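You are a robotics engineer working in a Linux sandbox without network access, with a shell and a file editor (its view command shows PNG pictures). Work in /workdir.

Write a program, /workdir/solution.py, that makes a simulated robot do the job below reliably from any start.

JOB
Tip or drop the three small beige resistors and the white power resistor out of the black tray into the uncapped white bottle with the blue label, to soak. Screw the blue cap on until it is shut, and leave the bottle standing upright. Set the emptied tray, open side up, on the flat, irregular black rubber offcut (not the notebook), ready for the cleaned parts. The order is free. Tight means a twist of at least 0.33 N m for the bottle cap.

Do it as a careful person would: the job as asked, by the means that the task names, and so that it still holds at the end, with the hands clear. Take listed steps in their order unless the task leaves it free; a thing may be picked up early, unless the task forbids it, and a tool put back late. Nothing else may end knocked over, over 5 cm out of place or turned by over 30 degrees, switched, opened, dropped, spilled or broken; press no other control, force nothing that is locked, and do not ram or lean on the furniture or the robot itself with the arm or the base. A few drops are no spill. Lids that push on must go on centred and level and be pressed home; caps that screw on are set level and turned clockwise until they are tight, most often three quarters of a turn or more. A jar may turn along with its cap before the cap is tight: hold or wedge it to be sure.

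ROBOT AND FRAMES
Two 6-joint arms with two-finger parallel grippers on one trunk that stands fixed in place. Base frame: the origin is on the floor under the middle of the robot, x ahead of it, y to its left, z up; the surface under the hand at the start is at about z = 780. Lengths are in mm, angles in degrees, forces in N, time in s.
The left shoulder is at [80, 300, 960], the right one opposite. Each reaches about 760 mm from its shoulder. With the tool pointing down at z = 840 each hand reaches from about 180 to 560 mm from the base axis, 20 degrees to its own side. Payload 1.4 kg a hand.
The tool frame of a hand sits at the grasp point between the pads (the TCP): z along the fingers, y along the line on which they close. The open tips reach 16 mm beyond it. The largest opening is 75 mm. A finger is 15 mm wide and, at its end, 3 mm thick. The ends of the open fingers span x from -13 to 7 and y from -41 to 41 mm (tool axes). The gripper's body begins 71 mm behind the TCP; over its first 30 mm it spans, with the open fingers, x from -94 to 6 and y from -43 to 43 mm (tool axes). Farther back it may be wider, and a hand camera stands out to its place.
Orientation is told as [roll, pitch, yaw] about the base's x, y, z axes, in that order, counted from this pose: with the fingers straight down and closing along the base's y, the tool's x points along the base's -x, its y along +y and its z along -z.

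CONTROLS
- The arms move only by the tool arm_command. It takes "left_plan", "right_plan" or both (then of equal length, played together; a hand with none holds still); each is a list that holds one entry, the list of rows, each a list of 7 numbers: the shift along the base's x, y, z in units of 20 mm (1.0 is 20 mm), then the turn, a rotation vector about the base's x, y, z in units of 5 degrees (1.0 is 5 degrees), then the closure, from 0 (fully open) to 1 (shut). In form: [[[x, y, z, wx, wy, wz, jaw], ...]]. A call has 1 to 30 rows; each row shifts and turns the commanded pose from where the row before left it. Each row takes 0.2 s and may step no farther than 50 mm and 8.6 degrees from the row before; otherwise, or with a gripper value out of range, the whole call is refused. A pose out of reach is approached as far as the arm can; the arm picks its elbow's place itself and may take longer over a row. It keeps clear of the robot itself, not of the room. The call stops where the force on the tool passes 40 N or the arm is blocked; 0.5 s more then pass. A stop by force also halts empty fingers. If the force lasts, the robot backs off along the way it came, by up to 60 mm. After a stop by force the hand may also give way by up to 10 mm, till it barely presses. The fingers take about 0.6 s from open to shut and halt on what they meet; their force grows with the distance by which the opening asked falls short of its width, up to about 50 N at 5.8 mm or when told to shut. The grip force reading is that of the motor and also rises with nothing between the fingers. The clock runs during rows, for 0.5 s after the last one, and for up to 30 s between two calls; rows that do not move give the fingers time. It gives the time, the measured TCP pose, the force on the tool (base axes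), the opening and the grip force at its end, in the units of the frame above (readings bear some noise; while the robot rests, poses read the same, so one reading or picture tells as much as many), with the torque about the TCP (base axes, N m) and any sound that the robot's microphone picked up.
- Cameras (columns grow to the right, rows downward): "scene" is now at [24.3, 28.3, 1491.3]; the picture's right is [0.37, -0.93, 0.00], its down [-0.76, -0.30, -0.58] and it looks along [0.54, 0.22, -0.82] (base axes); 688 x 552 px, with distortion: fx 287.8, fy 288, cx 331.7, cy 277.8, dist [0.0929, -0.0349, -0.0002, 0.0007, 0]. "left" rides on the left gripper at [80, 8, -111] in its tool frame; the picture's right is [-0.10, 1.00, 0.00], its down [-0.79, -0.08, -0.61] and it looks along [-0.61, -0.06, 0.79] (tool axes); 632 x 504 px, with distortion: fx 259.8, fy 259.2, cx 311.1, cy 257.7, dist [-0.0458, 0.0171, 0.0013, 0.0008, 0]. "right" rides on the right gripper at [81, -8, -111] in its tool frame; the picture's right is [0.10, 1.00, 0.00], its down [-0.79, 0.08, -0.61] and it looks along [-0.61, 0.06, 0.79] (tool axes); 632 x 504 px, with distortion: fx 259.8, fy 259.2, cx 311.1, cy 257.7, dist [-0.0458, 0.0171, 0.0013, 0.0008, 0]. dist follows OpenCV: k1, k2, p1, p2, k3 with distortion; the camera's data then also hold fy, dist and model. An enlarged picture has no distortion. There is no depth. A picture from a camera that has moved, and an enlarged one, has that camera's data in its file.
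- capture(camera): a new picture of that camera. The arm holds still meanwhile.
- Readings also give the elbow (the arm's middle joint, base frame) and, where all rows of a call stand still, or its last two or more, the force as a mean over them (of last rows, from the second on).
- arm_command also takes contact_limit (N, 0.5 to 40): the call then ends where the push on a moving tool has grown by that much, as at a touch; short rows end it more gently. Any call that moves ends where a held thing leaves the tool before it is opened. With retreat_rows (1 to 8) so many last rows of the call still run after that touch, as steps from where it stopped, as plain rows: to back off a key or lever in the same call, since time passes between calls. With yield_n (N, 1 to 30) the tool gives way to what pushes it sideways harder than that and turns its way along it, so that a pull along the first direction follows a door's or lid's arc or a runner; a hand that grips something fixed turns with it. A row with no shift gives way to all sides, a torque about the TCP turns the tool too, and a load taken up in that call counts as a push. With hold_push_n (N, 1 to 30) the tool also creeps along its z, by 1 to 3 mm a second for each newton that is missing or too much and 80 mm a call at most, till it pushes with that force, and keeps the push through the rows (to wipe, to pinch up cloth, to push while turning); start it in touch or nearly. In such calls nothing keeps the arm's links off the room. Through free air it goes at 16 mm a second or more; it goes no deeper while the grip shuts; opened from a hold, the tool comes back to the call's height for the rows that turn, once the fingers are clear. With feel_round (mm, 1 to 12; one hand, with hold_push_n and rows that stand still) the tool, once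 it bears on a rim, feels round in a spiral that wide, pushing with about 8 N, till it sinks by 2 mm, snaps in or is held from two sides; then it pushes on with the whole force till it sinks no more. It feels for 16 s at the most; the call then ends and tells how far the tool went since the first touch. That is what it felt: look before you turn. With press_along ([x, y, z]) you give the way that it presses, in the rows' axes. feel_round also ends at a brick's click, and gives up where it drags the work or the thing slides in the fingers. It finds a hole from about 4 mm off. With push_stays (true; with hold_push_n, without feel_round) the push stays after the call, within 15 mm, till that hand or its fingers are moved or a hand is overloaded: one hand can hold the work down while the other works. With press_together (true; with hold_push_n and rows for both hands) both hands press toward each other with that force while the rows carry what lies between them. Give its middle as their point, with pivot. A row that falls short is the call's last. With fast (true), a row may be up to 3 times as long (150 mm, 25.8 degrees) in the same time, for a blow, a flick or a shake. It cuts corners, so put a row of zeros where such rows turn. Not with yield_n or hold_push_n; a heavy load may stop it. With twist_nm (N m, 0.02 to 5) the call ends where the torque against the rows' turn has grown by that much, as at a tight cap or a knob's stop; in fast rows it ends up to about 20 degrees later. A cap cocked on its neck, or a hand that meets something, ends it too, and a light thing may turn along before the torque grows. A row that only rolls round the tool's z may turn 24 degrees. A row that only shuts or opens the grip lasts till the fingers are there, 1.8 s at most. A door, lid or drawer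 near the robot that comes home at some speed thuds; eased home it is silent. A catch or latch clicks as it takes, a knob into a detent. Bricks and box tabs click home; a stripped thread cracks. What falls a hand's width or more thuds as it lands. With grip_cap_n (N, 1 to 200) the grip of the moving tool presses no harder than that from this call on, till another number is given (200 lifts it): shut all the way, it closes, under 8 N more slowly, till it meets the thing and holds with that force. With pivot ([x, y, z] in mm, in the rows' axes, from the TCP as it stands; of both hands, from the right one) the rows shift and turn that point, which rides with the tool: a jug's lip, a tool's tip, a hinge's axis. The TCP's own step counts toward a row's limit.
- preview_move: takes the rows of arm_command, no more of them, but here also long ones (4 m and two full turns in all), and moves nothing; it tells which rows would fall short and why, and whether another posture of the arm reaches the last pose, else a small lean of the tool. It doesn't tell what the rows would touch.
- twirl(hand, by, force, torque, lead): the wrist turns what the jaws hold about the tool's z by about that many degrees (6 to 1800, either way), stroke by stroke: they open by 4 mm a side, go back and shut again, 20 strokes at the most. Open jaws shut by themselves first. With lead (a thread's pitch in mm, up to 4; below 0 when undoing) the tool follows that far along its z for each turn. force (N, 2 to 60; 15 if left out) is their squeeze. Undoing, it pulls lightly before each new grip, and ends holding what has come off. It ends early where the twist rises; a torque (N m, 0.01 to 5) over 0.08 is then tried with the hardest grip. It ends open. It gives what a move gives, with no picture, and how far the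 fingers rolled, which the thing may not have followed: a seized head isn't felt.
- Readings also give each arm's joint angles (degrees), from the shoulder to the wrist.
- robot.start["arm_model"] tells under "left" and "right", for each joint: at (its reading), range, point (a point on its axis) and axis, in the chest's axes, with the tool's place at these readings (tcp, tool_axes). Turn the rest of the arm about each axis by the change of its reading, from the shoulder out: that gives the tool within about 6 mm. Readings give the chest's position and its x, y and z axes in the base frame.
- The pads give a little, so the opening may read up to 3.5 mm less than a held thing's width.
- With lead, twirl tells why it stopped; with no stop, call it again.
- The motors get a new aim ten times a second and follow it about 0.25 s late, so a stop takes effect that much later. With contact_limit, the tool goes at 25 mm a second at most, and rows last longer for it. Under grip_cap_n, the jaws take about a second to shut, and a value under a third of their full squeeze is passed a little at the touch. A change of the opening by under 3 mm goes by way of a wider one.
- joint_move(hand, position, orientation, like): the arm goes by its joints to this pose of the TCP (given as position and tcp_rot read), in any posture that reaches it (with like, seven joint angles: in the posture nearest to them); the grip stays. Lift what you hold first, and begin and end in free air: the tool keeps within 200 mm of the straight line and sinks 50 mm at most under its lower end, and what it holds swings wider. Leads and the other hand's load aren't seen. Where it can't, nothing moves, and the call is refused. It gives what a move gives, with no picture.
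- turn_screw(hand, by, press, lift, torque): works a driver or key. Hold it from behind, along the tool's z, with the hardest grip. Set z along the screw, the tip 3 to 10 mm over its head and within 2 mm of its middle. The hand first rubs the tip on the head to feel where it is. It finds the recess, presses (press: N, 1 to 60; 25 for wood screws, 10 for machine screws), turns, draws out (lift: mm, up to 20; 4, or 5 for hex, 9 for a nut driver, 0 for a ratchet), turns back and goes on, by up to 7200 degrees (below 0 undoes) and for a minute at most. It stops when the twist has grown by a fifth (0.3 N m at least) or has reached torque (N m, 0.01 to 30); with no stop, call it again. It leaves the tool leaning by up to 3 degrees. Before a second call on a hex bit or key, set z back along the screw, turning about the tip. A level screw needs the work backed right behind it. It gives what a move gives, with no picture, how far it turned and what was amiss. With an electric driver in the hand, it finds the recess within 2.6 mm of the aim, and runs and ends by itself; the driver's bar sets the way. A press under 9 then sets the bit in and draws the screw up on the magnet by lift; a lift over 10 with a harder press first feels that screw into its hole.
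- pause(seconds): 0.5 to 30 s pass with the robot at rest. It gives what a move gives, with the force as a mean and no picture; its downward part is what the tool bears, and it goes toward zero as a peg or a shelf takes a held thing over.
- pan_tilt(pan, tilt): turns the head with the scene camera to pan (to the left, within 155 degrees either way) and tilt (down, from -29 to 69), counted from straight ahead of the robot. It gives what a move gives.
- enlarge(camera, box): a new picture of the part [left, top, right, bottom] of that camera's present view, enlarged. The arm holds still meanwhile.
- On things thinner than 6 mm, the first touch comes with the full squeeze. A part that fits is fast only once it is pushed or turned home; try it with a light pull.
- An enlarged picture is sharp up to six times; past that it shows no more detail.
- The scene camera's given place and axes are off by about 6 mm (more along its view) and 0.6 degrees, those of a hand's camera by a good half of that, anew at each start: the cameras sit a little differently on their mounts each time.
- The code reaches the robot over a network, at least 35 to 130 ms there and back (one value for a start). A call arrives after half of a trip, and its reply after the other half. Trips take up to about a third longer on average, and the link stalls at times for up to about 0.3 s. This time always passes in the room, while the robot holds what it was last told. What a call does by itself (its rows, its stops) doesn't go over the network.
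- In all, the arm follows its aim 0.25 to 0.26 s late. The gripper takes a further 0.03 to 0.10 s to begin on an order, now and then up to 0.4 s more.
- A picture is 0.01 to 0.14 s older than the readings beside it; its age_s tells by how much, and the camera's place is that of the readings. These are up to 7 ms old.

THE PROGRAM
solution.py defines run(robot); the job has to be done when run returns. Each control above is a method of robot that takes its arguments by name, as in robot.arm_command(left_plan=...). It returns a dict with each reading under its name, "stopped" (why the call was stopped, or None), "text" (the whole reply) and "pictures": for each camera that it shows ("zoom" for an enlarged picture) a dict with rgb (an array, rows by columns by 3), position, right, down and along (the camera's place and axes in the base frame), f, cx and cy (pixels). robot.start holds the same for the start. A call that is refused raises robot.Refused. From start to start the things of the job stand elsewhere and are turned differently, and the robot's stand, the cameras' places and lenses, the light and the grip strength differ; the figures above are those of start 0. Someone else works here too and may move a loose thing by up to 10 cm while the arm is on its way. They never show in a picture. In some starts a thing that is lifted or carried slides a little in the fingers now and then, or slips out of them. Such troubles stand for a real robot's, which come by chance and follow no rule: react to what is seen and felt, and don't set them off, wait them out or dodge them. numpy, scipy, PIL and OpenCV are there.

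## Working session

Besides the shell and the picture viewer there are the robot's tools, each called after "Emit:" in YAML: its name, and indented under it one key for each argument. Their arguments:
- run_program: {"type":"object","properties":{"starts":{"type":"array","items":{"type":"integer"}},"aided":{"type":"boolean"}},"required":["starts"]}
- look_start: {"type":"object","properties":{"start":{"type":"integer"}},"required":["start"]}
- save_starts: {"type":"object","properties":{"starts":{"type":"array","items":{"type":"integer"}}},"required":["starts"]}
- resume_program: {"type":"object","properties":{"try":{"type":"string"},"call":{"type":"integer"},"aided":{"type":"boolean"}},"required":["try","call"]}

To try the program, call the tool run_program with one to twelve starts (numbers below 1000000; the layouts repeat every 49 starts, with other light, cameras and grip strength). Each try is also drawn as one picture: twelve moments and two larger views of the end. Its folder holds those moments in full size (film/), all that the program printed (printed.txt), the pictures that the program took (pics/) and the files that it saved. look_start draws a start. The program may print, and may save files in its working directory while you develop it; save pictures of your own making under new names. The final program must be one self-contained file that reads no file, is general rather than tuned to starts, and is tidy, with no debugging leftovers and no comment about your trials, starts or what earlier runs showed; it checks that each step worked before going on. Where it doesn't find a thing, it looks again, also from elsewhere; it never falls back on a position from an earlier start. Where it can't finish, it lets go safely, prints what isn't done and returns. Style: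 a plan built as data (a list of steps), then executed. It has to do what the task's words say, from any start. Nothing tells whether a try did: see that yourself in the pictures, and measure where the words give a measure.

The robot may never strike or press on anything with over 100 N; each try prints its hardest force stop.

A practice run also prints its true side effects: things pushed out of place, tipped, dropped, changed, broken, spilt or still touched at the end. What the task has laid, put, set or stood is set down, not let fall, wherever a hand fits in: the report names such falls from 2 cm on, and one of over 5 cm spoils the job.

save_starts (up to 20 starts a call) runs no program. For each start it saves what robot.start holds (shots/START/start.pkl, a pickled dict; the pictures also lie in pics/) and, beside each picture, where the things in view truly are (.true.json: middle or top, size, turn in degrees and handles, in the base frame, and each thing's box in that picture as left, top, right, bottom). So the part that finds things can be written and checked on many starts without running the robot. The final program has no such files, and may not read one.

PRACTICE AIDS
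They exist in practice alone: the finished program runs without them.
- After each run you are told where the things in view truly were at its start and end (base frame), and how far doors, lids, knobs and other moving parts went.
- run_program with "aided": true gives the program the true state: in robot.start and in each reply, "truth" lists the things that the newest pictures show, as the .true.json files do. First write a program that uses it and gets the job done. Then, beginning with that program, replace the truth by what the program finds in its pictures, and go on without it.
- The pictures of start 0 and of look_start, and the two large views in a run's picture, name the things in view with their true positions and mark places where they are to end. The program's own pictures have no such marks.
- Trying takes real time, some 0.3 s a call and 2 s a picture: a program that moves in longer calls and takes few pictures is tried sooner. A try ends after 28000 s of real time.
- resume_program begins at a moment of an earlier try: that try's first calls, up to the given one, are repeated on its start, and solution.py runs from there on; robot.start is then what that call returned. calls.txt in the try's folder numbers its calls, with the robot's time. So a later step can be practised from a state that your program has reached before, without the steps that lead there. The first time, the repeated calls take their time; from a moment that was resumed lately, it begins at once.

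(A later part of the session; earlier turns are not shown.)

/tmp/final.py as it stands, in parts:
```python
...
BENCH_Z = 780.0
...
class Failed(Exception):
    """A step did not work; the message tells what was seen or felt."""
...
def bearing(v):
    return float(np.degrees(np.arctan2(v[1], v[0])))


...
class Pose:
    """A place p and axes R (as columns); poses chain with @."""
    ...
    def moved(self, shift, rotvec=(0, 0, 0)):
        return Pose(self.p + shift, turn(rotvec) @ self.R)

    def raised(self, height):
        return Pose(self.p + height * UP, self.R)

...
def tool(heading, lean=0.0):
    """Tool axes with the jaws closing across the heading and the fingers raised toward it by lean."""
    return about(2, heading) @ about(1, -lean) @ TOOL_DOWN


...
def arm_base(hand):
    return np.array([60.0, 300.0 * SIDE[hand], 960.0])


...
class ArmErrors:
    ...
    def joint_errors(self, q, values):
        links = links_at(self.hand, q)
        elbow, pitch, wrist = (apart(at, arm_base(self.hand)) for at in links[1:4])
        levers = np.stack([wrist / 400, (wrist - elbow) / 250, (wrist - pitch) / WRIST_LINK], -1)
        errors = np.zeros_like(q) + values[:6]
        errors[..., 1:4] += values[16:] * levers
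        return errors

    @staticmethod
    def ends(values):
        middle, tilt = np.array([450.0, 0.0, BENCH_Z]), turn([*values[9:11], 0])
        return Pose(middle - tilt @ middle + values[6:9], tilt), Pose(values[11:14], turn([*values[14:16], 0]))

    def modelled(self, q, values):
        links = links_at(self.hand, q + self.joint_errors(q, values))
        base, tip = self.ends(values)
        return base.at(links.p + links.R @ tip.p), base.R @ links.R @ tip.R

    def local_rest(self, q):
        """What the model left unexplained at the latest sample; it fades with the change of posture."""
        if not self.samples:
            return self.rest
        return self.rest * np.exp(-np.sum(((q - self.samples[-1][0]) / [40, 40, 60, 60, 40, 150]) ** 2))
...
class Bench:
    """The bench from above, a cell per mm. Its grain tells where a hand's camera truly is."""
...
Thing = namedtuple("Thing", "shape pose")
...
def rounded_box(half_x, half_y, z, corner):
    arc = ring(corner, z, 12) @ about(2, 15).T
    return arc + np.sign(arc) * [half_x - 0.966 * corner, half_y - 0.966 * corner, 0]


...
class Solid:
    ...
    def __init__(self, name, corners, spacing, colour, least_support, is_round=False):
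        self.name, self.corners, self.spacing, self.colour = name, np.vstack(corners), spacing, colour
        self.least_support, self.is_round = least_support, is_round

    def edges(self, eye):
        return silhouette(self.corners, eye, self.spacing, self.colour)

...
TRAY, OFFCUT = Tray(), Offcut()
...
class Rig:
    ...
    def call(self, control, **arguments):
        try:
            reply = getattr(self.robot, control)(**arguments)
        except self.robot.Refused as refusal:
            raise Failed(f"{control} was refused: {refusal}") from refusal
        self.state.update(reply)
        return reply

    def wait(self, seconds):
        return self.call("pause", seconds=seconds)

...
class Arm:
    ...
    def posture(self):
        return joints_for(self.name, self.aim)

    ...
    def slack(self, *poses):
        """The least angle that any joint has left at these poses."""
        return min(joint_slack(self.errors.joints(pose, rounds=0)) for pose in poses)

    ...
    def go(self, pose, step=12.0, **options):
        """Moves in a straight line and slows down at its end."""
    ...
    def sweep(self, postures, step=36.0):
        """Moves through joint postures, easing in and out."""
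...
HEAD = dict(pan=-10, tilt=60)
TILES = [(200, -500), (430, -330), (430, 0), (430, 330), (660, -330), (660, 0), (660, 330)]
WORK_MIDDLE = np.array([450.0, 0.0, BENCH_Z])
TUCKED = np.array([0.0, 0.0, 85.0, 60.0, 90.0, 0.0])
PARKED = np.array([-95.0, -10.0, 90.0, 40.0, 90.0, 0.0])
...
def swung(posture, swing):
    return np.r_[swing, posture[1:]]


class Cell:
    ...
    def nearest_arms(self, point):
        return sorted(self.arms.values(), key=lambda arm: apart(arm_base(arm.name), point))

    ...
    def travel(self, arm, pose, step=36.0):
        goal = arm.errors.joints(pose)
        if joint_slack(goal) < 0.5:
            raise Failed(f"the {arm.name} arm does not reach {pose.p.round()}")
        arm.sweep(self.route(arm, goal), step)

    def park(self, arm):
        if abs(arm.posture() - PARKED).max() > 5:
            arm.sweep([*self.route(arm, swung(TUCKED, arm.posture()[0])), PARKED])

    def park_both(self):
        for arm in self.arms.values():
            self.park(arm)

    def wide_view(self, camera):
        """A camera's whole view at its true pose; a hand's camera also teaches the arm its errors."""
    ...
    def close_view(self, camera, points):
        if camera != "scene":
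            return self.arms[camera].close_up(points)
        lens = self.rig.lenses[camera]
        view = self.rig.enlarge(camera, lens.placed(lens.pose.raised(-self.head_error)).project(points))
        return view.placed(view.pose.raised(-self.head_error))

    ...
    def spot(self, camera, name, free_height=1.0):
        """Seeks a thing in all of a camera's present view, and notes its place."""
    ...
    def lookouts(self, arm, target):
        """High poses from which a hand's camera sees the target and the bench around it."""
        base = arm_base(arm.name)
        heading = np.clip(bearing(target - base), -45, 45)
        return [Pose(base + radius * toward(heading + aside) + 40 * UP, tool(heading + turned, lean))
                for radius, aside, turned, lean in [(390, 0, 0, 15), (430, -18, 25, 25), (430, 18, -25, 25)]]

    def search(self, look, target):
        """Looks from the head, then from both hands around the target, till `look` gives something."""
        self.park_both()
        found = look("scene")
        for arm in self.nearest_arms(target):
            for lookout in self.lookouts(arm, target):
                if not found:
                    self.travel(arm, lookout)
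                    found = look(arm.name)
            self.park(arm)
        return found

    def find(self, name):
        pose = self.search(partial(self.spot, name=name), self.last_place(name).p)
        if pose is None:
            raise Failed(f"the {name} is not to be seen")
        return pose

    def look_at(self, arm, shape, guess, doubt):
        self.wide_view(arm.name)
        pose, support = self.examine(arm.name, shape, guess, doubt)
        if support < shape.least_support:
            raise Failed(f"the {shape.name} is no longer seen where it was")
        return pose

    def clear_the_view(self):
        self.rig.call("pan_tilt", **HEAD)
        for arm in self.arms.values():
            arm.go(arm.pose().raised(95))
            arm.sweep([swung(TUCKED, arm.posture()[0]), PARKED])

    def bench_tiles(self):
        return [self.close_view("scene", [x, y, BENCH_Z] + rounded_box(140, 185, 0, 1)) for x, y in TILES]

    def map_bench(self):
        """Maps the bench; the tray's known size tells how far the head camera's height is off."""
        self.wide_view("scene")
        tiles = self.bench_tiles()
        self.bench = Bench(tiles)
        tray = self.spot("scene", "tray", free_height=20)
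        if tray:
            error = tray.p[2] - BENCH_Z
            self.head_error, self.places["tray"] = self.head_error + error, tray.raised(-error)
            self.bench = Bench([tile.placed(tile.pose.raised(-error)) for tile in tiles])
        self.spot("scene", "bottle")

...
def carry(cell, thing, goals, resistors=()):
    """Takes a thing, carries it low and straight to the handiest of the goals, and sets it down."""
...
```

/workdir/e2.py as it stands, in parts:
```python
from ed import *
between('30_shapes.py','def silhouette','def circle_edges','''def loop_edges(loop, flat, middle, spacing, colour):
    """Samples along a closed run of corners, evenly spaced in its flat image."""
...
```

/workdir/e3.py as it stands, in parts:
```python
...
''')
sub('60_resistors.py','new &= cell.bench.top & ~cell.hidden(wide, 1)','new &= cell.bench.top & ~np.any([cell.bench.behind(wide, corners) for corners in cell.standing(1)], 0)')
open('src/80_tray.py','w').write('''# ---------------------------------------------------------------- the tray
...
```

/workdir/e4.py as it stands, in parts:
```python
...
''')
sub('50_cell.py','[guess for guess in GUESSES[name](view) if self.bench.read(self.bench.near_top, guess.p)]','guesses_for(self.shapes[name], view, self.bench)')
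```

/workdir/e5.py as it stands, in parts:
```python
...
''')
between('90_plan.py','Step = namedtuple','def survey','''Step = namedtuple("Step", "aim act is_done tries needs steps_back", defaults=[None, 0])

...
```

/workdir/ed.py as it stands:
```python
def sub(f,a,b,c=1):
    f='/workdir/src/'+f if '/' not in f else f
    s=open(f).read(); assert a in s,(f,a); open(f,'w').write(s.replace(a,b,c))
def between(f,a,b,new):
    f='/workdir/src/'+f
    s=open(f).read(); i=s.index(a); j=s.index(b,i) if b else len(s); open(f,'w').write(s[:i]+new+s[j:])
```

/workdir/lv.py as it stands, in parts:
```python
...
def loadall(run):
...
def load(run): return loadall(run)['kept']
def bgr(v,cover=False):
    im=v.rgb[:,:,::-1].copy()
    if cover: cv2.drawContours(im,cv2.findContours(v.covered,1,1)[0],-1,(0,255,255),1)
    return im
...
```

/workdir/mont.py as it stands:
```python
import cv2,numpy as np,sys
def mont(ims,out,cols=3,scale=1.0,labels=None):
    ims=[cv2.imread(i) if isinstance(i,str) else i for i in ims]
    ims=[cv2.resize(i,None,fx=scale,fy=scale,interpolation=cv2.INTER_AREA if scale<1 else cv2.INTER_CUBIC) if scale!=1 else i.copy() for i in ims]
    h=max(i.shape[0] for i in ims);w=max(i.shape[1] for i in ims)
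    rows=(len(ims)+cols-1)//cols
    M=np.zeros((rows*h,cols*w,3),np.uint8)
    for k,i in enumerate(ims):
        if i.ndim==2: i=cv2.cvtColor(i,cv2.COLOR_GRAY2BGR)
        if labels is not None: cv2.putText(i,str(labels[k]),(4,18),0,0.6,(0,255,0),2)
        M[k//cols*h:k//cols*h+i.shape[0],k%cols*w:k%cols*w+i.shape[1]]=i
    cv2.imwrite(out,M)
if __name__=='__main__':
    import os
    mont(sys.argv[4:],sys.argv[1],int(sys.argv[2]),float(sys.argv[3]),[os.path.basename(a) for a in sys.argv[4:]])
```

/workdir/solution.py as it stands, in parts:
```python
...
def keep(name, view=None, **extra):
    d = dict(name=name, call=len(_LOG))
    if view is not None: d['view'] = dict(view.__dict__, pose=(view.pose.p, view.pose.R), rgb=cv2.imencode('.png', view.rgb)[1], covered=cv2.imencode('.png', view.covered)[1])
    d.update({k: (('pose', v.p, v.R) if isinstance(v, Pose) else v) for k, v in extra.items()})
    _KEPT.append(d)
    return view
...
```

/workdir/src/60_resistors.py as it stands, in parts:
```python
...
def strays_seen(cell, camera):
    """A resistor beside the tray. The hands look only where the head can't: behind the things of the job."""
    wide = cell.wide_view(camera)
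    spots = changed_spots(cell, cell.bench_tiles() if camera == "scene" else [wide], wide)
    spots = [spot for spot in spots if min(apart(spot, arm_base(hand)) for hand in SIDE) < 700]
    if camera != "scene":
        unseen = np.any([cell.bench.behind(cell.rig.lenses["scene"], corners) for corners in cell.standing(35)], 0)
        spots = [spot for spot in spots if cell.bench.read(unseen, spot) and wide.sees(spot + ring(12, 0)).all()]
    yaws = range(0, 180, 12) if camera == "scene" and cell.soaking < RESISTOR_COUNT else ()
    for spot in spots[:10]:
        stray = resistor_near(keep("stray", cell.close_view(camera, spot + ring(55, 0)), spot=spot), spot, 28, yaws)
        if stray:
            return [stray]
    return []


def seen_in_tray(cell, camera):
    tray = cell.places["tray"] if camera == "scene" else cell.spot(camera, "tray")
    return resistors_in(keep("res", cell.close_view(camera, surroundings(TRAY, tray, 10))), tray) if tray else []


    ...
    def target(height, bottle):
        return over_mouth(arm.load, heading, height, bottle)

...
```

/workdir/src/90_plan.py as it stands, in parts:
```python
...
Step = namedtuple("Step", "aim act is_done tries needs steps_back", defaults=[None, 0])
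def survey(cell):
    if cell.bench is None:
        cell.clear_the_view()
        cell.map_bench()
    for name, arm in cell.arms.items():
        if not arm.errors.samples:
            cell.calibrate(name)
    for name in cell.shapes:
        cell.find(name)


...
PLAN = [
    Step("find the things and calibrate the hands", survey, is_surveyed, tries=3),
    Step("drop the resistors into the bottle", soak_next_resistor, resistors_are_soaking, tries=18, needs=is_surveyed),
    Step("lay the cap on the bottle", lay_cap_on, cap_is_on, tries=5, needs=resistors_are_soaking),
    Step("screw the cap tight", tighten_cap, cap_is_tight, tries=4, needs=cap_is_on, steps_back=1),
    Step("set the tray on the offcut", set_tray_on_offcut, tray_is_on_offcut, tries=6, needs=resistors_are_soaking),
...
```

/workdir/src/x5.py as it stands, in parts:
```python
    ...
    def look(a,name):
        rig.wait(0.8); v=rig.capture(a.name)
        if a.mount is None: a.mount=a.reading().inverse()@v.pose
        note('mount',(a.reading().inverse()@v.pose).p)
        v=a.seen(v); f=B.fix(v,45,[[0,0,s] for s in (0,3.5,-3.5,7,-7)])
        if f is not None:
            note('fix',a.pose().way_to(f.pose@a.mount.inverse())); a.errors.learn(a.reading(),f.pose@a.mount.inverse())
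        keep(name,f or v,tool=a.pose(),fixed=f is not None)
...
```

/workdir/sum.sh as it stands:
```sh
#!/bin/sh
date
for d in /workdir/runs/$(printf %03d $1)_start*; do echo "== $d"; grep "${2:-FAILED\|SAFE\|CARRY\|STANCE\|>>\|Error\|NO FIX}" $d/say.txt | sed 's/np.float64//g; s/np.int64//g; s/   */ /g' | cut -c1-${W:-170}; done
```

```bash
cd /workdir && python - <<'EOF'
from ed import *
sub('30_shapes.py','''        self.least_support, self.is_round = least_support, is_round

    def edges(self, eye):
        return silhouette''','''        self.least_support, self.is_round = least_support, is_round

    def edges(self, eye):
        return silhouette''')
sub('50_cell.py','''        if support < shape.least_support:
            raise Failed(f"the {shape.name} is no longer''','''        if support < shape.least_support - SOFT_RIM * (shape is TRAY):
            raise Failed(f"the {shape.name} is no longer''')
sub('50_cell.py','''WORK_MIDDLE =''','''TILE_BEHIND_ARM = (150, -640)
SOFT_RIM = 0.11  # the support that the tray loses from close by, where its rounded rim shows no sharp inner edge
WORK_MIDDLE =''')
between('50_cell.py','    def search(self','    def find(self','''    def overlooks(self, arm, target):
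        """The high pose right over the target, if the arm reaches it."""
        pose = Pose([*target[:2], BENCH_Z + 200], tool(bearing(target - arm_base(arm.name)), 10))
        return [pose] if arm.slack(pose) > 8 else []

    def search(self, look, target):
        """Looks from the head, then from both hands over and around the target, till `look` gives something."""
        self.park_both()
        found = look("scene")
        for arm in self.nearest_arms(target):
            for lookout in self.overlooks(arm, target) + self.lookouts(arm, target):
                if not found:
                    self.travel(arm, lookout)
                    found = look(arm.name)
            self.park(arm)
        return found

''')
between('50_cell.py','    def clear_the_view','        tray = self.spot("scene", "tray", free_height=20)','''    def clear_the_view(self):
        for arm in self.arms.values():
            if not self.is_parked(arm):
                arm.go(arm.pose().raised(95))
                arm.sweep([swung(TUCKED, arm.posture()[0]), PARKED])

    def bench_tiles(self, middles):
        return [keep("map", self.close_view("scene", [*at, BENCH_Z] + rounded_box(140, 185, 0, 1))) for at in middles]

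    def map_bench(self):
        """Maps the bench; the tray's known size tells how far the head camera's height is off."""
        self.rig.call("pan_tilt", **HEAD)
        self.rig.wait(0.8)
        self.wide_view("scene")
        tiles = self.bench_tiles([TILE_BEHIND_ARM])
        self.clear_the_view()
        tiles += self.bench_tiles(TILES)
        self.bench = Bench(tiles)
''')
sub('50_cell.py','''    def park(self, arm):
        if abs(arm.posture() - PARKED).max() > 5:
''','''    @staticmethod
    def is_parked(arm):
        return abs(arm.posture() - PARKED).max() <= 5

    def park(self, arm):
        if not self.is_parked(arm):
''')
sub('90_plan.py','        cell.clear_the_view()\n','')
sub('60_resistors.py','cell.bench_tiles()','cell.bench_tiles(TILES)')
EOF
./b.sh; cat > shift.txt <<'EOF'
_SH = []
def _shift(cell):
    tray = cell.find("tray"); res = seen_in_tray(cell, "scene"); _SH.append(1)
    k = int(cell.rig.lenses["scene"].focal[0] * 10) % 2
    shift = {True: [(-35, -25, 0), (-55, -55, 0)], False: [(-45, -80, 0), (-20, -100, 0)]}[bool(tray.p[1] < -490)][k]
    print("SHIFT", shift, carry(cell, Thing(TRAY, tray), [tray.moved(np.array(shift, float))], res))
PLAN.insert(1, Step("shift", _shift, lambda cell: bool(_SH), 2))
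EOF
cat shift.txt >> solution.py; python -m py_compile solution.py; python strip.py /tmp/final.py && python lint.py /tmp/final.py
```

```text
2094 lines; longest 120 ; over 120: 0
unused def run 2071
unused local edges eye 615
undefined set()
```

Emit:
run_program:
  starts: [265,314,363,412,366,415]
  aided: true

```text
start 265: the program ran to its end; ended at 882 s after 609 calls; force stops 0; side effects: none; picture: runs/027_start265/film.png
truly, at the start (base frame, mm): small resistor middle [176.0, -532.0, 788.0], turned -79.0 degrees; alcohol bottle middle [441.0, -82.0, 852.0], turned -123.0 degrees; small resistor middle [201.0, -527.0, 788.0], turned -79.0 degrees; small resistor middle [250.0, -517.0, 788.0], turned -79.0 degrees; power resistor middle [226.0, -522.0, 789.0], turned -79.0 degrees; screw tray middle [221.0, -523.0, 788.0], turned -79.0 degrees; antistatic rubber offcut middle [300.0, -343.0, 781.0], turned -135.0 degrees; nine volt battery middle [333.0, -671.0, 804.0], turned -147.0 degrees; blackened fuse middle [120.0, -827.0, 783.0], turned -35.0 degrees; lithium cell middle [364.0, -834.0, 794.0], turned -131.0 degrees; lithium cell middle [348.0, -853.0, 794.0], turned -131.0 degrees; cell tray middle [339.0, -863.0, 788.0], turned -131.0 degrees; cross screwdriver middle [474.0, -629.0, 795.0], turned -73.0 degrees; empty antistatic bag middle [321.0, -385.0, 784.0], turned -97.0 degrees; circuit board middle [163.0, -926.0, 787.0], turned -141.0 degrees; glass fuse middle [57.0, -905.0, 783.0], turned -65.0 degrees
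truly, at the end (base frame, mm): small resistor middle [454.0, -67.0, 795.0], turned -36.0 degrees; alcohol bottle middle [442.0, -83.0, 852.0], turned -123.0 degrees; small resistor middle [432.0, -75.0, 788.0], turned -141.0 degrees; small resistor middle [454.0, -84.0, 788.0], turned -74.0 degrees; power resistor middle [437.0, -92.0, 812.0], turned -118.0 degrees; screw tray middle [302.0, -327.0, 793.0], turned -133.0 degrees; antistatic rubber offcut middle [300.0, -343.0, 781.0], turned -135.0 degrees
truly, parts that move: spray button slides from 0 (shut) to 6 (open) mm: -0 at the start, -0 to -0 on the way, -0 at the end
SHIFT (-35, -25, 0) True
Done. Both hands felt a twist of at least 0.48 N m on the cap.

start 314: the program ran to its end; ended at 840 s after 586 calls; force stops 0; side effects: none; picture: runs/027_start314/film.png
truly, at the start (base frame, mm): small resistor middle [176.0, -532.0, 788.0], turned -79.0 degrees; alcohol bottle middle [441.0, -82.0, 852.0], turned -123.0 degrees; small resistor middle [201.0, -527.0, 788.0], turned -79.0 degrees; small resistor middle [250.0, -517.0, 788.0], turned -79.0 degrees; power resistor middle [226.0, -522.0, 789.0], turned -79.0 degrees; screw tray middle [221.0, -523.0, 788.0], turned -79.0 degrees; antistatic rubber offcut middle [300.0, -343.0, 781.0], turned -135.0 degrees; nine volt battery middle [333.0, -671.0, 804.0], turned -147.0 degrees; blackened fuse middle [120.0, -827.0, 783.0], turned -35.0 degrees; lithium cell middle [364.0, -834.0, 794.0], turned -131.0 degrees; lithium cell middle [348.0, -853.0, 794.0], turned -131.0 degrees; cell tray middle [339.0, -863.0, 788.0], turned -131.0 degrees; cross screwdriver middle [474.0, -629.0, 795.0], turned -73.0 degrees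; empty antistatic bag middle [321.0, -385.0, 784.0], turned -97.0 degrees; glass fuse middle [57.0, -905.0, 783.0], turned -65.0 degrees; pliers middle [553.0, -540.0, 788.0], turned -27.0 degrees
truly, at the end (base frame, mm): small resistor middle [446.0, -73.0, 797.0], turned -69.0 degrees; alcohol bottle middle [439.0, -84.0, 852.0], turned -124.0 degrees; small resistor middle [437.0, -77.0, 788.0], turned -37.0 degrees; small resistor middle [453.0, -70.0, 788.0], turned -45.0 degrees; power resistor middle [436.0, -98.0, 814.0], turned -126.0 degrees; screw tray middle [301.0, -325.0, 793.0], turned -135.0 degrees; antistatic rubber offcut middle [300.0, -343.0, 781.0], turned -135.0 degrees
truly, parts that move: spray button slides from 0 (shut) to 6 (open) mm: -0 at the start, -0 to -0 on the way, -0 at the end
SHIFT (-35, -25, 0) True
Done. Both hands felt a twist of at least 0.46 N m on the cap.

start 363: the program ran to its end; ended at 837 s after 599 calls; force stops 0; side effects: none; picture: runs/027_start363/film.png
truly, at the start (base frame, mm): small resistor middle [176.0, -532.0, 788.0], turned -79.0 degrees; alcohol bottle middle [441.0, -82.0, 852.0], turned -123.0 degrees; small resistor middle [201.0, -527.0, 788.0], turned -79.0 degrees; small resistor middle [250.0, -517.0, 788.0], turned -79.0 degrees; power resistor middle [226.0, -522.0, 789.0], turned -79.0 degrees; screw tray middle [221.0, -523.0, 788.0], turned -79.0 degrees; antistatic rubber offcut middle [300.0, -343.0, 781.0], turned -135.0 degrees; nine volt battery middle [333.0, -671.0, 804.0], turned -147.0 degrees; blackened fuse middle [120.0, -827.0, 783.0], turned -35.0 degrees; lithium cell middle [364.0, -834.0, 794.0], turned -131.0 degrees; lithium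 cell middle [348.0, -853.0, 794.0], turned -131.0 degrees; cell tray middle [339.0, -863.0, 788.0], turned -131.0 degrees; cross screwdriver middle [474.0, -629.0, 795.0], turned -73.0 degrees; empty antistatic bag middle [321.0, -385.0, 784.0], turned -97.0 degrees; circuit board middle [163.0, -926.0, 787.0], turned -141.0 degrees; glass fuse middle [57.0, -905.0, 783.0], turned -65.0 degrees
truly, at the end (base frame, mm): small resistor middle [438.0, -84.0, 813.0], turned 51.0 degrees; alcohol bottle middle [441.0, -84.0, 852.0], turned -124.0 degrees; small resistor middle [431.0, -100.0, 802.0], turned -32.0 degrees; small resistor middle [450.0, -81.0, 788.0], turned -3.0 degrees; power resistor middle [441.0, -84.0, 803.0], turned 75.0 degrees; screw tray middle [303.0, -326.0, 793.0], turned -135.0 degrees; antistatic rubber offcut middle [300.0, -343.0, 781.0], turned -135.0 degrees
truly, parts that move: spray button slides from 0 (shut) to 6 (open) mm: -0 at the start, -0 to -0 on the way, -0 at the end
SHIFT (-55, -55, 0) True
Done. Both hands felt a twist of at least 0.46 N m on the cap.

start 412: the program ran to its end; ended at 853 s after 612 calls; force stops 0; side effects: none; picture: runs/027_start412/film.png
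truly, at the start (base frame, mm): small resistor middle [176.0, -532.0, 788.0], turned -79.0 degrees; alcohol bottle middle [441.0, -82.0, 852.0], turned -123.0 degrees; small resistor middle [201.0, -527.0, 788.0], turned -79.0 degrees; small resistor middle [250.0, -517.0, 788.0], turned -79.0 degrees; power resistor middle [226.0, -522.0, 789.0], turned -79.0 degrees; screw tray middle [221.0, -523.0, 788.0], turned -79.0 degrees; antistatic rubber offcut middle [300.0, -343.0, 781.0], turned -135.0 degrees; nine volt battery middle [333.0, -671.0, 804.0], turned -147.0 degrees; blackened fuse middle [120.0, -827.0, 783.0], turned -35.0 degrees; lithium cell middle [364.0, -834.0, 794.0], turned -131.0 degrees; lithium cell middle [348.0, -853.0, 794.0], turned -131.0 degrees; cell tray middle [339.0, -863.0, 788.0], turned -131.0 degrees; cross screwdriver middle [474.0, -629.0, 795.0], turned -73.0 degrees; empty antistatic bag middle [321.0, -385.0, 784.0], turned -97.0 degrees; circuit board middle [163.0, -926.0, 787.0], turned -141.0 degrees; pliers middle [553.0, -540.0, 788.0], turned -27.0 degrees
truly, at the end (base frame, mm): small resistor middle [431.0, -72.0, 793.0], turned -36.0 degrees; alcohol bottle middle [439.0, -81.0, 852.0], turned -124.0 degrees; small resistor middle [454.0, -81.0, 797.0], turned -109.0 degrees; small resistor middle [449.0, -81.0, 788.0], turned -41.0 degrees; power resistor middle [432.0, -93.0, 814.0], turned -117.0 degrees; screw tray middle [304.0, -326.0, 793.0], turned -135.0 degrees; antistatic rubber offcut middle [300.0, -343.0, 781.0], turned -135.0 degrees
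truly, parts that move: spray button slides from 0 (shut) to 6 (open) mm: -0 at the start, -0 to -0 on the way, -0 at the end
SHIFT (-35, -25, 0) True
Done. Both hands felt a twist of at least 0.49 N m on the cap.

start 366: the program ran to its end; ended at 772 s after 560 calls; force stops 0; side effects: none; picture: runs/027_start366/film.png
truly, at the start (base frame, mm): small resistor middle [221.0, -418.0, 788.0], turned -165.0 degrees; alcohol bottle middle [419.0, -26.0, 852.0], turned 16.0 degrees; screw tray middle [232.0, -461.0, 788.0], turned -165.0 degrees; antistatic rubber offcut middle [303.0, -269.0, 781.0], turned -135.0 degrees; empty antistatic bag middle [325.0, -311.0, 784.0], turned -97.0 degrees; bottle cap middle [481.0, -184.0, 787.0], turned -135.0 degrees; marker pen middle [566.0, -346.0, 789.0], turned -17.0 degrees; pliers middle [557.0, -466.0, 788.0], turned -27.0 degrees; cross screwdriver middle [478.0, -554.0, 795.0], turned -73.0 degrees; notebook middle [754.0, -264.0, 786.0], turned -122.0 degrees
truly, at the end (base frame, mm): small resistor middle [428.0, -35.0, 788.0], turned -135.0 degrees; alcohol bottle middle [415.0, -25.0, 852.0], turned 16.0 degrees; small resistor middle [434.0, -27.0, 800.0], turned -96.0 degrees; small resistor middle [426.0, -16.0, 803.0], turned -83.0 degrees; power resistor middle [415.0, -25.0, 801.0], turned -151.0 degrees; screw tray middle [304.0, -255.0, 793.0], turned -135.0 degrees; antistatic rubber offcut middle [303.0, -269.0, 781.0], turned -135.0 degrees; circuit board middle [163.0, -856.0, 787.0], turned -141.0 degrees
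truly, parts that move: spray button slides from 0 (shut) to 6 (open) mm: -0 at the start, -0 to -0 on the way, -0 at the end
SHIFT (-45, -80, 0) True
Done. Both hands felt a twist of at least 0.51 N m on the cap.

start 415: the program ran to its end; ended at 780 s after 574 calls; force stops 0; side effects: none; picture: runs/027_start415/film.png
truly, at the start (base frame, mm): small resistor middle [221.0, -418.0, 788.0], turned -165.0 degrees; alcohol bottle middle [419.0, -26.0, 852.0], turned 16.0 degrees; screw tray middle [232.0, -461.0, 788.0], turned -165.0 degrees; antistatic rubber offcut middle [303.0, -269.0, 781.0], turned -135.0 degrees; empty antistatic bag middle [325.0, -311.0, 784.0], turned -97.0 degrees; bottle cap middle [481.0, -184.0, 787.0], turned -135.0 degrees; marker pen middle [566.0, -346.0, 789.0], turned -17.0 degrees; pliers middle [557.0, -466.0, 788.0], turned -27.0 degrees; cross screwdriver middle [478.0, -554.0, 795.0], turned -73.0 degrees; notebook middle [754.0, -264.0, 786.0], turned -122.0 degrees; insulating tape middle [528.0, -717.0, 789.0], turned -135.0 degrees
truly, at the end (base frame, mm): small resistor middle [437.0, -35.0, 795.0], turned 50.0 degrees; alcohol bottle middle [423.0, -22.0, 852.0], turned 12.0 degrees; small resistor middle [422.0, -37.0, 795.0], turned -144.0 degrees; small resistor middle [435.0, -21.0, 804.0], turned -148.0 degrees; power resistor middle [422.0, -21.0, 801.0], turned 179.0 degrees; screw tray middle [303.0, -255.0, 793.0], turned -135.0 degrees; antistatic rubber offcut middle [303.0, -269.0, 781.0], turned -135.0 degrees; circuit board middle [163.0, -856.0, 787.0], turned -141.0 degrees
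truly, parts that move: spray button slides from 0 (shut) to 6 (open) mm: -0 at the start, -0 to -0 on the way, -0 at the end
SHIFT (-20, -100, 0) True
Done. Both hands felt a twist of at least 0.49 N m on the cap.
```

```bash
cd /workdir && ./sum.sh 27 '>>\|FAILED\|SAFE\|AGAIN\|NO FIX' | cut -c1-160 | head -30; python - <<'EOF'
from ed import *
between('50_cell.py','TILES = [','SOFT_RIM','''TILES = [(200, -500), (200, 500), *product((430, 660), (-330, 0, 330))]
TILES_BEHIND_ARMS = [(150, -640), (150, 640)]  # what the arms hide once they are parked
''')
sub('50_cell.py','[TILE_BEHIND_ARM]','TILES_BEHIND_ARMS')
EOF
python strip.py /tmp/final.py && python lint.py /tmp/final.py; sed -n 1,235p /tmp/final.py
```

```text
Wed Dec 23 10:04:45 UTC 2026
== /workdir/runs/027_start265
== /workdir/runs/027_start314
== /workdir/runs/027_start363
== /workdir/runs/027_start366
== /workdir/runs/027_start412
[258] NO FIX
== /workdir/runs/027_start415
2094 lines; longest 120 ; over 120: 0
unused def run 2071
unused local edges eye 615
undefined set()
"""Puts four resistors to soak in a bottle, screws its cap tight and sets their tray on a rubber offcut.

The job is the list PLAN at the end of this file; `run` works through it and checks each step by sight or feel.
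Things are found by fitting their outlines to the pictures. As the arms' readings are some millimetres and degrees
off, each hand locates itself by the grain of the bench and aims by what its own camera sees.
Lengths are in mm, angles in degrees, and places in the robot's base frame unless told otherwise.
"""

import copy
from collections import namedtuple
from contextlib import suppress
from functools import partial
from itertools import islice, product

import cv2
import numpy as np
from scipy.optimize import least_squares
from scipy.spatial.transform import Rotation

BENCH_Z = 780.0
UP = np.array([0.0, 0.0, 1.0])
SIDE = {"left": 1.0, "right": -1.0}
PLATE_MIDDLE, PLATE_HALF = np.array([53.0, 0.0, 834.0]), np.array([123.0, 438.0, 18.0])  # it carries both arms


class Failed(Exception):
    """A step did not work; the message tells what was seen or felt."""


class NoPlace(Failed):
    """There is nowhere to move a thing to, and it was left alone."""


# ---------------------------------------------------------------- geometry

def unit(v):
    v = np.asarray(v, float)
    return v / np.maximum(np.linalg.norm(v, axis=-1, keepdims=True), 1e-9)


def turn(rotvec):
    return Rotation.from_rotvec(np.asarray(rotvec, float), degrees=True).as_matrix()


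def about(axis, degrees):
    return turn(np.multiply.outer(degrees, np.eye(3)[axis]))


def turn_between(a, b):
    return Rotation.from_matrix(b @ np.swapaxes(a, -1, -2)).as_rotvec(degrees=True)


def bearing(v):
    return float(np.degrees(np.arctan2(v[1], v[0])))


def toward(degrees):
    return about(2, degrees)[..., 0]


def wrap(degrees, period=360.0):
    return (degrees + period / 2) % period - period / 2


def angle_between(a, b):
    return float(np.degrees(np.arccos(np.clip(unit(a) @ unit(b), -1, 1))))


def apart(a, b):
    """Distance along the bench."""
    return np.linalg.norm(np.asarray(a)[..., :2] - np.asarray(b)[..., :2], axis=-1)


class Pose:
    """A place p and axes R (as columns); poses chain with @."""

    def __init__(self, p, R=None):
        self.p = np.array(p, float)
        self.R = np.eye(3) if R is None else R

    def __matmul__(self, other):
        return Pose(self.p + self.R @ other.p, self.R @ other.R)

    def inverse(self):
        return Pose(-self.p @ self.R, self.R.T)

    def at(self, points):
        return self.p + np.asarray(points, float) @ self.R.T

    def local(self, points):
        return (np.asarray(points, float) - self.p) @ self.R

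    def moved(self, shift, rotvec=(0, 0, 0)):
        return Pose(self.p + shift, turn(rotvec) @ self.R)

    def raised(self, height):
        return Pose(self.p + height * UP, self.R)

    def way_to(self, other):
        return np.r_[other.p - self.p, turn_between(self.R, other.R)]

    def part_way(self, other, share):
        way = share * self.way_to(other)
        return self.moved(way[:3], way[3:])

    @property
    def yaw(self):
        return bearing(self.R[:, 0])


TOOL_DOWN = np.diag([-1.0, 1.0, -1.0])


def tool(heading, lean=0.0):
    """Tool axes with the jaws closing across the heading and the fingers raised toward it by lean."""
    return about(2, heading) @ about(1, -lean) @ TOOL_DOWN


# ---------------------------------------------------------------- arm kinematics

JOINT_RANGE = np.array([[-148, 173], [-88, 118], [22, 175], [-88, 88], [2, 178], [-118, 118]], float)
UPPER_ARM, FOREARM, WRIST_LINK = 264.0, np.array([245.0, 0.0, 60.0]), 74.0
WRIST_TO_TCP = np.array([44.0, 0.0, 166.3])
Links = namedtuple("Links", "shoulder elbow pitch wrist p R")


def arm_base(hand):
    return np.array([60.0, 300.0 * SIDE[hand], 960.0])


def links_at(hand, q):
    """Places of the joints and the pose of the tool for one or many sets of six joint angles."""
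    q, side = np.asarray(q, float), SIDE[hand]
    swing = about(2, -side * q[..., 0])
    shoulder = arm_base(hand) + 20.0 * swing[..., 0]
    upper = swing @ about(1, q[..., 1])
    elbow = shoulder + UPPER_ARM * upper[..., 2]
    fore = upper @ about(1, q[..., 2] - 90)
    pitch = elbow + fore @ FOREARM
    link = fore @ about(1, q[..., 3])
    wrist = pitch + WRIST_LINK * link[..., 0]
    R = link @ about(2, side * (q[..., 4] - 90)) @ about(1, 90) @ about(2, -side * q[..., 5])
    return Links(shoulder, elbow, pitch, wrist, wrist + R @ WRIST_TO_TCP, R)


def pose_at(hand, q):
    return Pose(*links_at(hand, q)[-2:])


def joints_for(hand, pose):
    """Joint angles for a pose of the tool; beyond the arm's length the elbow comes out straight."""
    R, side, fore = pose.R, SIDE[hand], np.linalg.norm(FOREARM)
    wrist = pose.at(-WRIST_TO_TCP) - arm_base(hand)
    swing = np.arctan2(wrist[1], wrist[0])
    out = np.array([np.cos(swing), np.sin(swing), 0.0])
    yaw = np.arcsin(np.clip(R[:, 2] @ [-out[1], out[0], 0.0], -1, 1))
    dip = np.arctan2(-R[2, 2], R[:, 2] @ out)
    far, high = wrist @ out - 20.0 - WRIST_LINK * np.cos(dip), wrist[2] + WRIST_LINK * np.sin(dip)
    bend = np.arccos(np.clip((far ** 2 + high ** 2 - UPPER_ARM ** 2 - fore ** 2) / (2 * UPPER_ARM * fore), -1, 1))
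    lift = np.arctan2(far, high) - np.arctan2(fore * np.sin(bend), UPPER_ARM + fore * np.cos(bend))
    elbow = bend + np.arctan2(FOREARM[2], FOREARM[0])
    under = -np.sin(dip) * out - np.cos(dip) * UP
    roll = np.arctan2(under @ R[:, 1], under @ R[:, 0])
    return np.degrees([-side * swing, lift, elbow, dip - lift - elbow + np.pi / 2, np.pi / 2 + side * yaw, side * roll])


def joint_slack(q):
    return float(min((q - JOINT_RANGE[:, 0]).min(), (JOINT_RANGE[:, 1] - q).min()))


class ArmErrors:
    """How an arm's true pose differs from its reading, learnt from poses measured with its camera."""

    # Joint zeros, shift and tilt of the base, shift and tilt of the tool, sag of three joints.
    SPREAD = np.array([1, 1, 1, 4, 4, 4] + [15] * 3 + [0.6] * 2 + [3] * 3 + [0.4] * 2 + [0.3] * 3)
    USUAL = np.array([0] * 16 + [0.3] * 3)

    def __init__(self, hand):
        self.hand = hand
        self.values = self.USUAL.copy()
        self.samples = []
        self.rest = np.zeros(6)

    def joint_errors(self, q, values):
        links = links_at(self.hand, q)
        elbow, pitch, wrist = (apart(at, arm_base(self.hand)) for at in links[1:4])
        levers = np.stack([wrist / 400, (wrist - elbow) / 250, (wrist - pitch) / WRIST_LINK], -1)
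        errors = np.zeros_like(q) + values[:6]
        errors[..., 1:4] += values[16:] * levers
        return errors

    @staticmethod
    def ends(values):
        middle, tilt = np.array([450.0, 0.0, BENCH_Z]), turn([*values[9:11], 0])
        return Pose(middle - tilt @ middle + values[6:9], tilt), Pose(values[11:14], turn([*values[14:16], 0]))

    def modelled(self, q, values):
        links = links_at(self.hand, q + self.joint_errors(q, values))
        base, tip = self.ends(values)
        return base.at(links.p + links.R @ tip.p), base.R @ links.R @ tip.R

    def local_rest(self, q):
        """What the model left unexplained at the latest sample; it fades with the change of posture."""
        if not self.samples:
            return self.rest
        return self.rest * np.exp(-np.sum(((q - self.samples[-1][0]) / [40, 40, 60, 60, 40, 150]) ** 2))

    def true(self, reading):
        q = joints_for(self.hand, reading)
        rest = self.local_rest(q)
        return Pose(*self.modelled(q, self.values)).moved(rest[:3], rest[3:])

    def joints(self, pose, rounds=2):
        """The joint readings at which the tool truly has this pose."""
        base, tip = self.ends(self.values)
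        rest, errors = np.zeros(6), self.values[:6]
        for left in range(rounds, -1, -1):
            q = joints_for(self.hand, base.inverse() @ pose.moved(-rest[:3], -rest[3:]) @ tip.inverse()) - errors
            if left:
                rest, errors = self.local_rest(q), self.joint_errors(q, self.values)
        return q

    def learn(self, reading, pose):
        self.samples = self.samples[-39:] + [(joints_for(self.hand, reading), pose.p, pose.R)]
        q, p, R = (np.array(column) for column in zip(*self.samples))

        def misfit(u):
            place, axes = self.modelled(q, self.USUAL + u * self.SPREAD)
            return np.r_[(place - p).ravel() / 1.2, turn_between(R, axes).ravel() / 0.3, u]

        fit = least_squares(misfit, (self.values - self.USUAL) / self.SPREAD, max_nfev=4)
        self.values = self.USUAL + fit.x * self.SPREAD
        self.rest = Pose(*self.modelled(q[-1], self.values)).way_to(pose)
```

```bash
cd /workdir && sed -n 1,50p src/30_shapes.py; sed -n 119,165p src/30_shapes.py; echo ------; grep -n "#" /tmp/final.py | grep -v "# -----" | cut -c1-190; grep -n -i "truth\|start [0-9]\|trial\|debug\|open(\|pickle\|note\|keep(" /tmp/final.py
```

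```text
# ---------------------------------------------------------------- shapes and their outlines

Edges = namedtuple("Edges", "points tangents inward colour")
Fit = namedtuple("Fit", "pose support")
Thing = namedtuple("Thing", "shape pose")
DARK, BLUE, ANY = (-0.58, -0.58, -0.58), (-1.0, 0.0, 0.8), (0.0, 0.0, 0.0)  # how the colour changes into a thing


def ring(radius, z, count=72):
    return toward(np.arange(count) * 360 / count) * radius + z * UP


def rounded_box(half_x, half_y, z, corner):
    arc = ring(corner, z, 12) @ about(2, 15).T
    return arc + np.sign(arc) * [half_x - 0.966 * corner, half_y - 0.966 * corner, 0]


def flatten(points, corners, eye):
    """The points as an eye that looks at a solid sees them, in mm at the solid's distance."""
    rays = unit(corners - eye)
    one_end = rays[(rays @ rays.mean(0)).argmin()]
    sight = unit(one_end + rays[(rays @ one_end).argmin()])
    right = unit(np.cross(sight, [0.3, 0.2, 0.9]))
    seen = (points - eye) @ np.array([right, np.cross(sight, right), sight]).T
    return (seen[:, :2] / seen[:, 2:] * np.linalg.norm(corners.mean(0) - eye)).astype(np.float32)


def loop_edges(loop, image, middle, spacing, colour):
    """Samples along a closed run of corners, evenly spaced in its image."""
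    sides, lengths = np.roll(loop, -1, 0) - loop, np.linalg.norm(np.roll(image, -1, 0) - image, axis=1)
    along = np.r_[0, np.cumsum(lengths)]
    at = np.interp(np.arange(0.01, along[-1] - 0.01, spacing), along, np.arange(len(along)))
    side = at.astype(int)
    points = loop[side] + sides[side] * (at - side)[:, None]
    return Edges(points, unit(sides[side]), unit(middle - points), np.tile(colour, (len(at), 1)))


def silhouette(corners, eye, spacing, colour):
    """The outline of a convex solid as an eye sees it."""
    loop = corners[cv2.convexHull(flatten(corners, corners, eye), returnPoints=False)[:, 0]]
    middle = corners.mean(0)
    return loop_edges(loop, unit(loop - eye) * np.linalg.norm(middle - eye), middle, spacing, colour)


def circle_edges(radius, z, count, colour, inward=None):
    points = ring(radius, z, count)
    outward = unit(points * [1, 1, 0])
    inward = -outward if inward is None else np.tile(inward, (count, 1))
    return Edges(points, np.cross(UP, outward), inward, np.tile(colour, (count, 1)))

class Bottle:
    name, least_support, is_round = "bottle", 0.5, True
    RADIUS, HEIGHT, NECK, MOUTH, BAND = 30.9, 145.0, 12.55, 11.2, (72.6, 90.35)
    PROFILE = [(27.25, 0.0), (30.6, 3.0), (30.6, 100.6), (30.15, 104.8), (28.7, 107.9), (NECK, 128.6)]

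    def __init__(self, capped=False):
        self.capped = capped
        self.body = np.vstack([ring(radius, z) for radius, z in self.PROFILE])
        self.neck = np.vstack([ring(self.NECK, z) for z in (self.PROFILE[-1][1], self.HEIGHT)])
        self.band = np.vstack([ring(self.RADIUS, z) for z in self.BAND])
        self.corners = np.vstack([self.body, self.neck])

    def edges(self, eye):
        body, neck = silhouette(self.body, eye, 2.5, ANY), silhouette(self.neck, eye, 1.2, ANY)
        sides = silhouette(self.band, eye, 0.7, BLUE)
        parts = [only(body, ~within(body.points, self.neck, eye, 4.0 if self.capped else 1.0)),
                 only(sides, abs(sides.tangents[:, 2]) > 0.9)]
        for z, inward in zip(self.BAND, (UP, -UP)):
            band = circle_edges(self.RADIUS, z, 90, BLUE, inward)
            facing = (unit(eye - band.points) * unit(band.points * [1, 1, 0])).sum(1)
            parts.append(only(band, facing > 0.15))
        if not self.capped:
            parts.append(only(neck, ~within(neck.points, self.body, eye, 0.5)))
            if eye[2] > self.HEIGHT + 40:
                parts.append(circle_edges(self.MOUTH, self.HEIGHT, 60, DARK))
        return joined(parts)

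    def gap(self, points):
        """How far points (in the bottle's frame) are from its surface, counting a cap on its neck."""
        radii, heights = np.array(self.PROFILE + [(CAP_RADIUS, 131.0), (CAP_RADIUS, self.HEIGHT + 3)]).T
        z = np.linspace(0, heights[-1], 38)
        out = np.linalg.norm(points[..., :2], axis=-1, keepdims=True) - np.interp(z, heights, radii)
        return np.hypot(out.clip(0), points[..., 2:] - z).min(-1)


CAP_RADIUS, CAP_HEIGHT = 15.35, 15.3
TRAY_HALF, TRAY_HEIGHT, TRAY_FLOOR, TRAY_WALL = np.array([75.0, 41.0]), 16.0, 4.0, 3.0
OFFCUT_HEIGHT, RESISTOR_TOP = 2.0, 7.0
BOTTLE, CAPPED_BOTTLE = Bottle(), Bottle(capped=True)
CAP = Solid("cap", [ring(CAP_RADIUS, 0), ring(CAP_RADIUS, CAP_HEIGHT - 0.2), ring(CAP_RADIUS - 0.2, CAP_HEIGHT)],
            1.0, BLUE, 0.65, is_round=True)
TRAY, OFFCUT = Tray(), Offcut()
SMALL_RESISTOR = Resistor("small resistor", 22.0, 9.0, 34.0)
POWER_RESISTOR = Resistor("power resistor", 48.0, 10.0, 64.0)


def find_edges(view, image, edges, pose, reach):
------
23:PLATE_MIDDLE, PLATE_HALF = np.array([53.0, 0.0, 834.0]), np.array([123.0, 438.0, 18.0])  # it carries both arms
174:    # Joint zeros, shift and tilt of the base, shift and tilt of the tool, sag of three joints.
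506:DARK, BLUE, ANY = (-0.58, -0.58, -0.58), (-1.0, 0.0, 0.8), (0.0, 0.0, 0.0)  # how the colour changes into a thing
864:TIP_CORNER = np.array([5.2, 1.8, TIP_Z])  # a fingertip's foremost point in its camera; y counts from the pad
1139:TILES_BEHIND_ARMS = [(150, -640), (150, 640)]  # what the arms hide once they are parked
1140:SOFT_RIM = 0.11  # the support that the tray loses from close by, where its rounded rim shows no sharp inner edge
1624:TRAY_SEAT = Pose([-8.0, 9.0, OFFCUT_HEIGHT + 1])  # where the offcut has most rubber under the tray
1676:FINGER_OVER_RIM = np.array([8.0, 0.0, -2.0])  # the point of a finger that comes nearest to the bottle
1834:CAP_SEAT = Bottle.HEIGHT - 8.8  # height of the cap's foot when it lies loose on the thread
1835:CAP_TRAVEL = 2.8  # how far the thread draws it down
1837:TIGHT_TWIST, TWIST_RESERVE = 0.33, 0.2  # N m; the reserve covers the joints' friction
2046:TROUBLES = (Failed, ValueError, cv2.error)  # the latter two come from pictures that show nothing of use
1297:        """Seeks a thing in all of a camera's present view, and notes its place."""
```

```bash
cd /workdir && ls runs/025_start262/film; python - <<'EOF'
from lv import *
for r in ('25.262','25.249','25.283','27.265'):
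    D=loadall(r)
    for n,kw,rep in reversed(D['log']):
        if 'truth' in rep:
            print([{k:v for k,v in t.items() if k in('name','centre','size','tilt','yaw')} for t in rep['truth'] if any(k in t['name'] for k in ('screw tray','offcut','bag'))]); break
ims=[]
for r in ('25.262','25.283','27.265'):
    L=load(r); ims.append(np.vstack([cv2.resize(bgr([l for l in L if l['name']=='offcut'][k]['view']),(500,400)) for k in (0,-1)]))
cv2.imwrite('v/a.png',np.hstack(ims))
print([t for t in D['truth'] if 'bag' in t['name'] or 'offcut' in t['name']])
EOF
```

```text
00_0s.png
01_42s.png
02_92s.png
03_160s.png
04_224s.png
05_287s.png
06_346s.png
07_362s.png
08_427s.png
09_560s.png
10_597s.png
11_622s.png
[{'name': 'screw tray', 'centre': [453.0, -2.0, 794.0], 'size': [82.0, 150.0, 16.0], 'yaw': 90.0, 'tilt': 3}, {'name': 'antistatic rubber offcut', 'centre': [463.0, -12.0, 781.0], 'size': [112.0, 225.0, 2.0], 'yaw': -90.0, 'tilt': 0}]
[{'name': 'screw tray', 'centre': [447.0, 102.0, 794.0], 'size': [82.0, 150.0, 16.0], 'yaw': -91.0, 'tilt': 3}, {'name': 'antistatic rubber offcut', 'centre': [455.0, 91.0, 781.0], 'size': [112.0, 225.0, 2.0], 'yaw': -90.0, 'tilt': 0}]
[{'name': 'screw tray', 'centre': [396.0, -4.0, 793.0], 'size': [82.0, 150.0, 16.0], 'yaw': 89.0, 'tilt': 3}, {'name': 'antistatic rubber offcut', 'centre': [405.0, -18.0, 781.0], 'size': [112.0, 225.0, 2.0], 'yaw': -90.0, 'tilt': 0}]
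[{'name': 'screw tray', 'centre': [302.0, -327.0, 793.0], 'size': [82.0, 150.0, 16.0], 'yaw': -133.0, 'tilt': 3}, {'name': 'antistatic rubber offcut', 'centre': [300.0, -343.0, 781.0], 'size': [112.0, 225.0, 2.0], 'yaw': -135.0, 'tilt': 0}]
[{'name': 'antistatic rubber offcut', 'centre': [300.0, -343.0, 781.0], 'size': [112.0, 225.0, 2.0], 'yaw': -135.0, 'tilt': 0, 'foot_top_z': [780.0, 782.0]}, {'name': 'empty antistatic bag', 'centre': [321.0, -385.0, 784.0], 'size': [70.0, 70.0, 5.0], 'yaw': -97.0, 'tilt': 0, 'foot_top_z': [781.0, 786.0]}]
```

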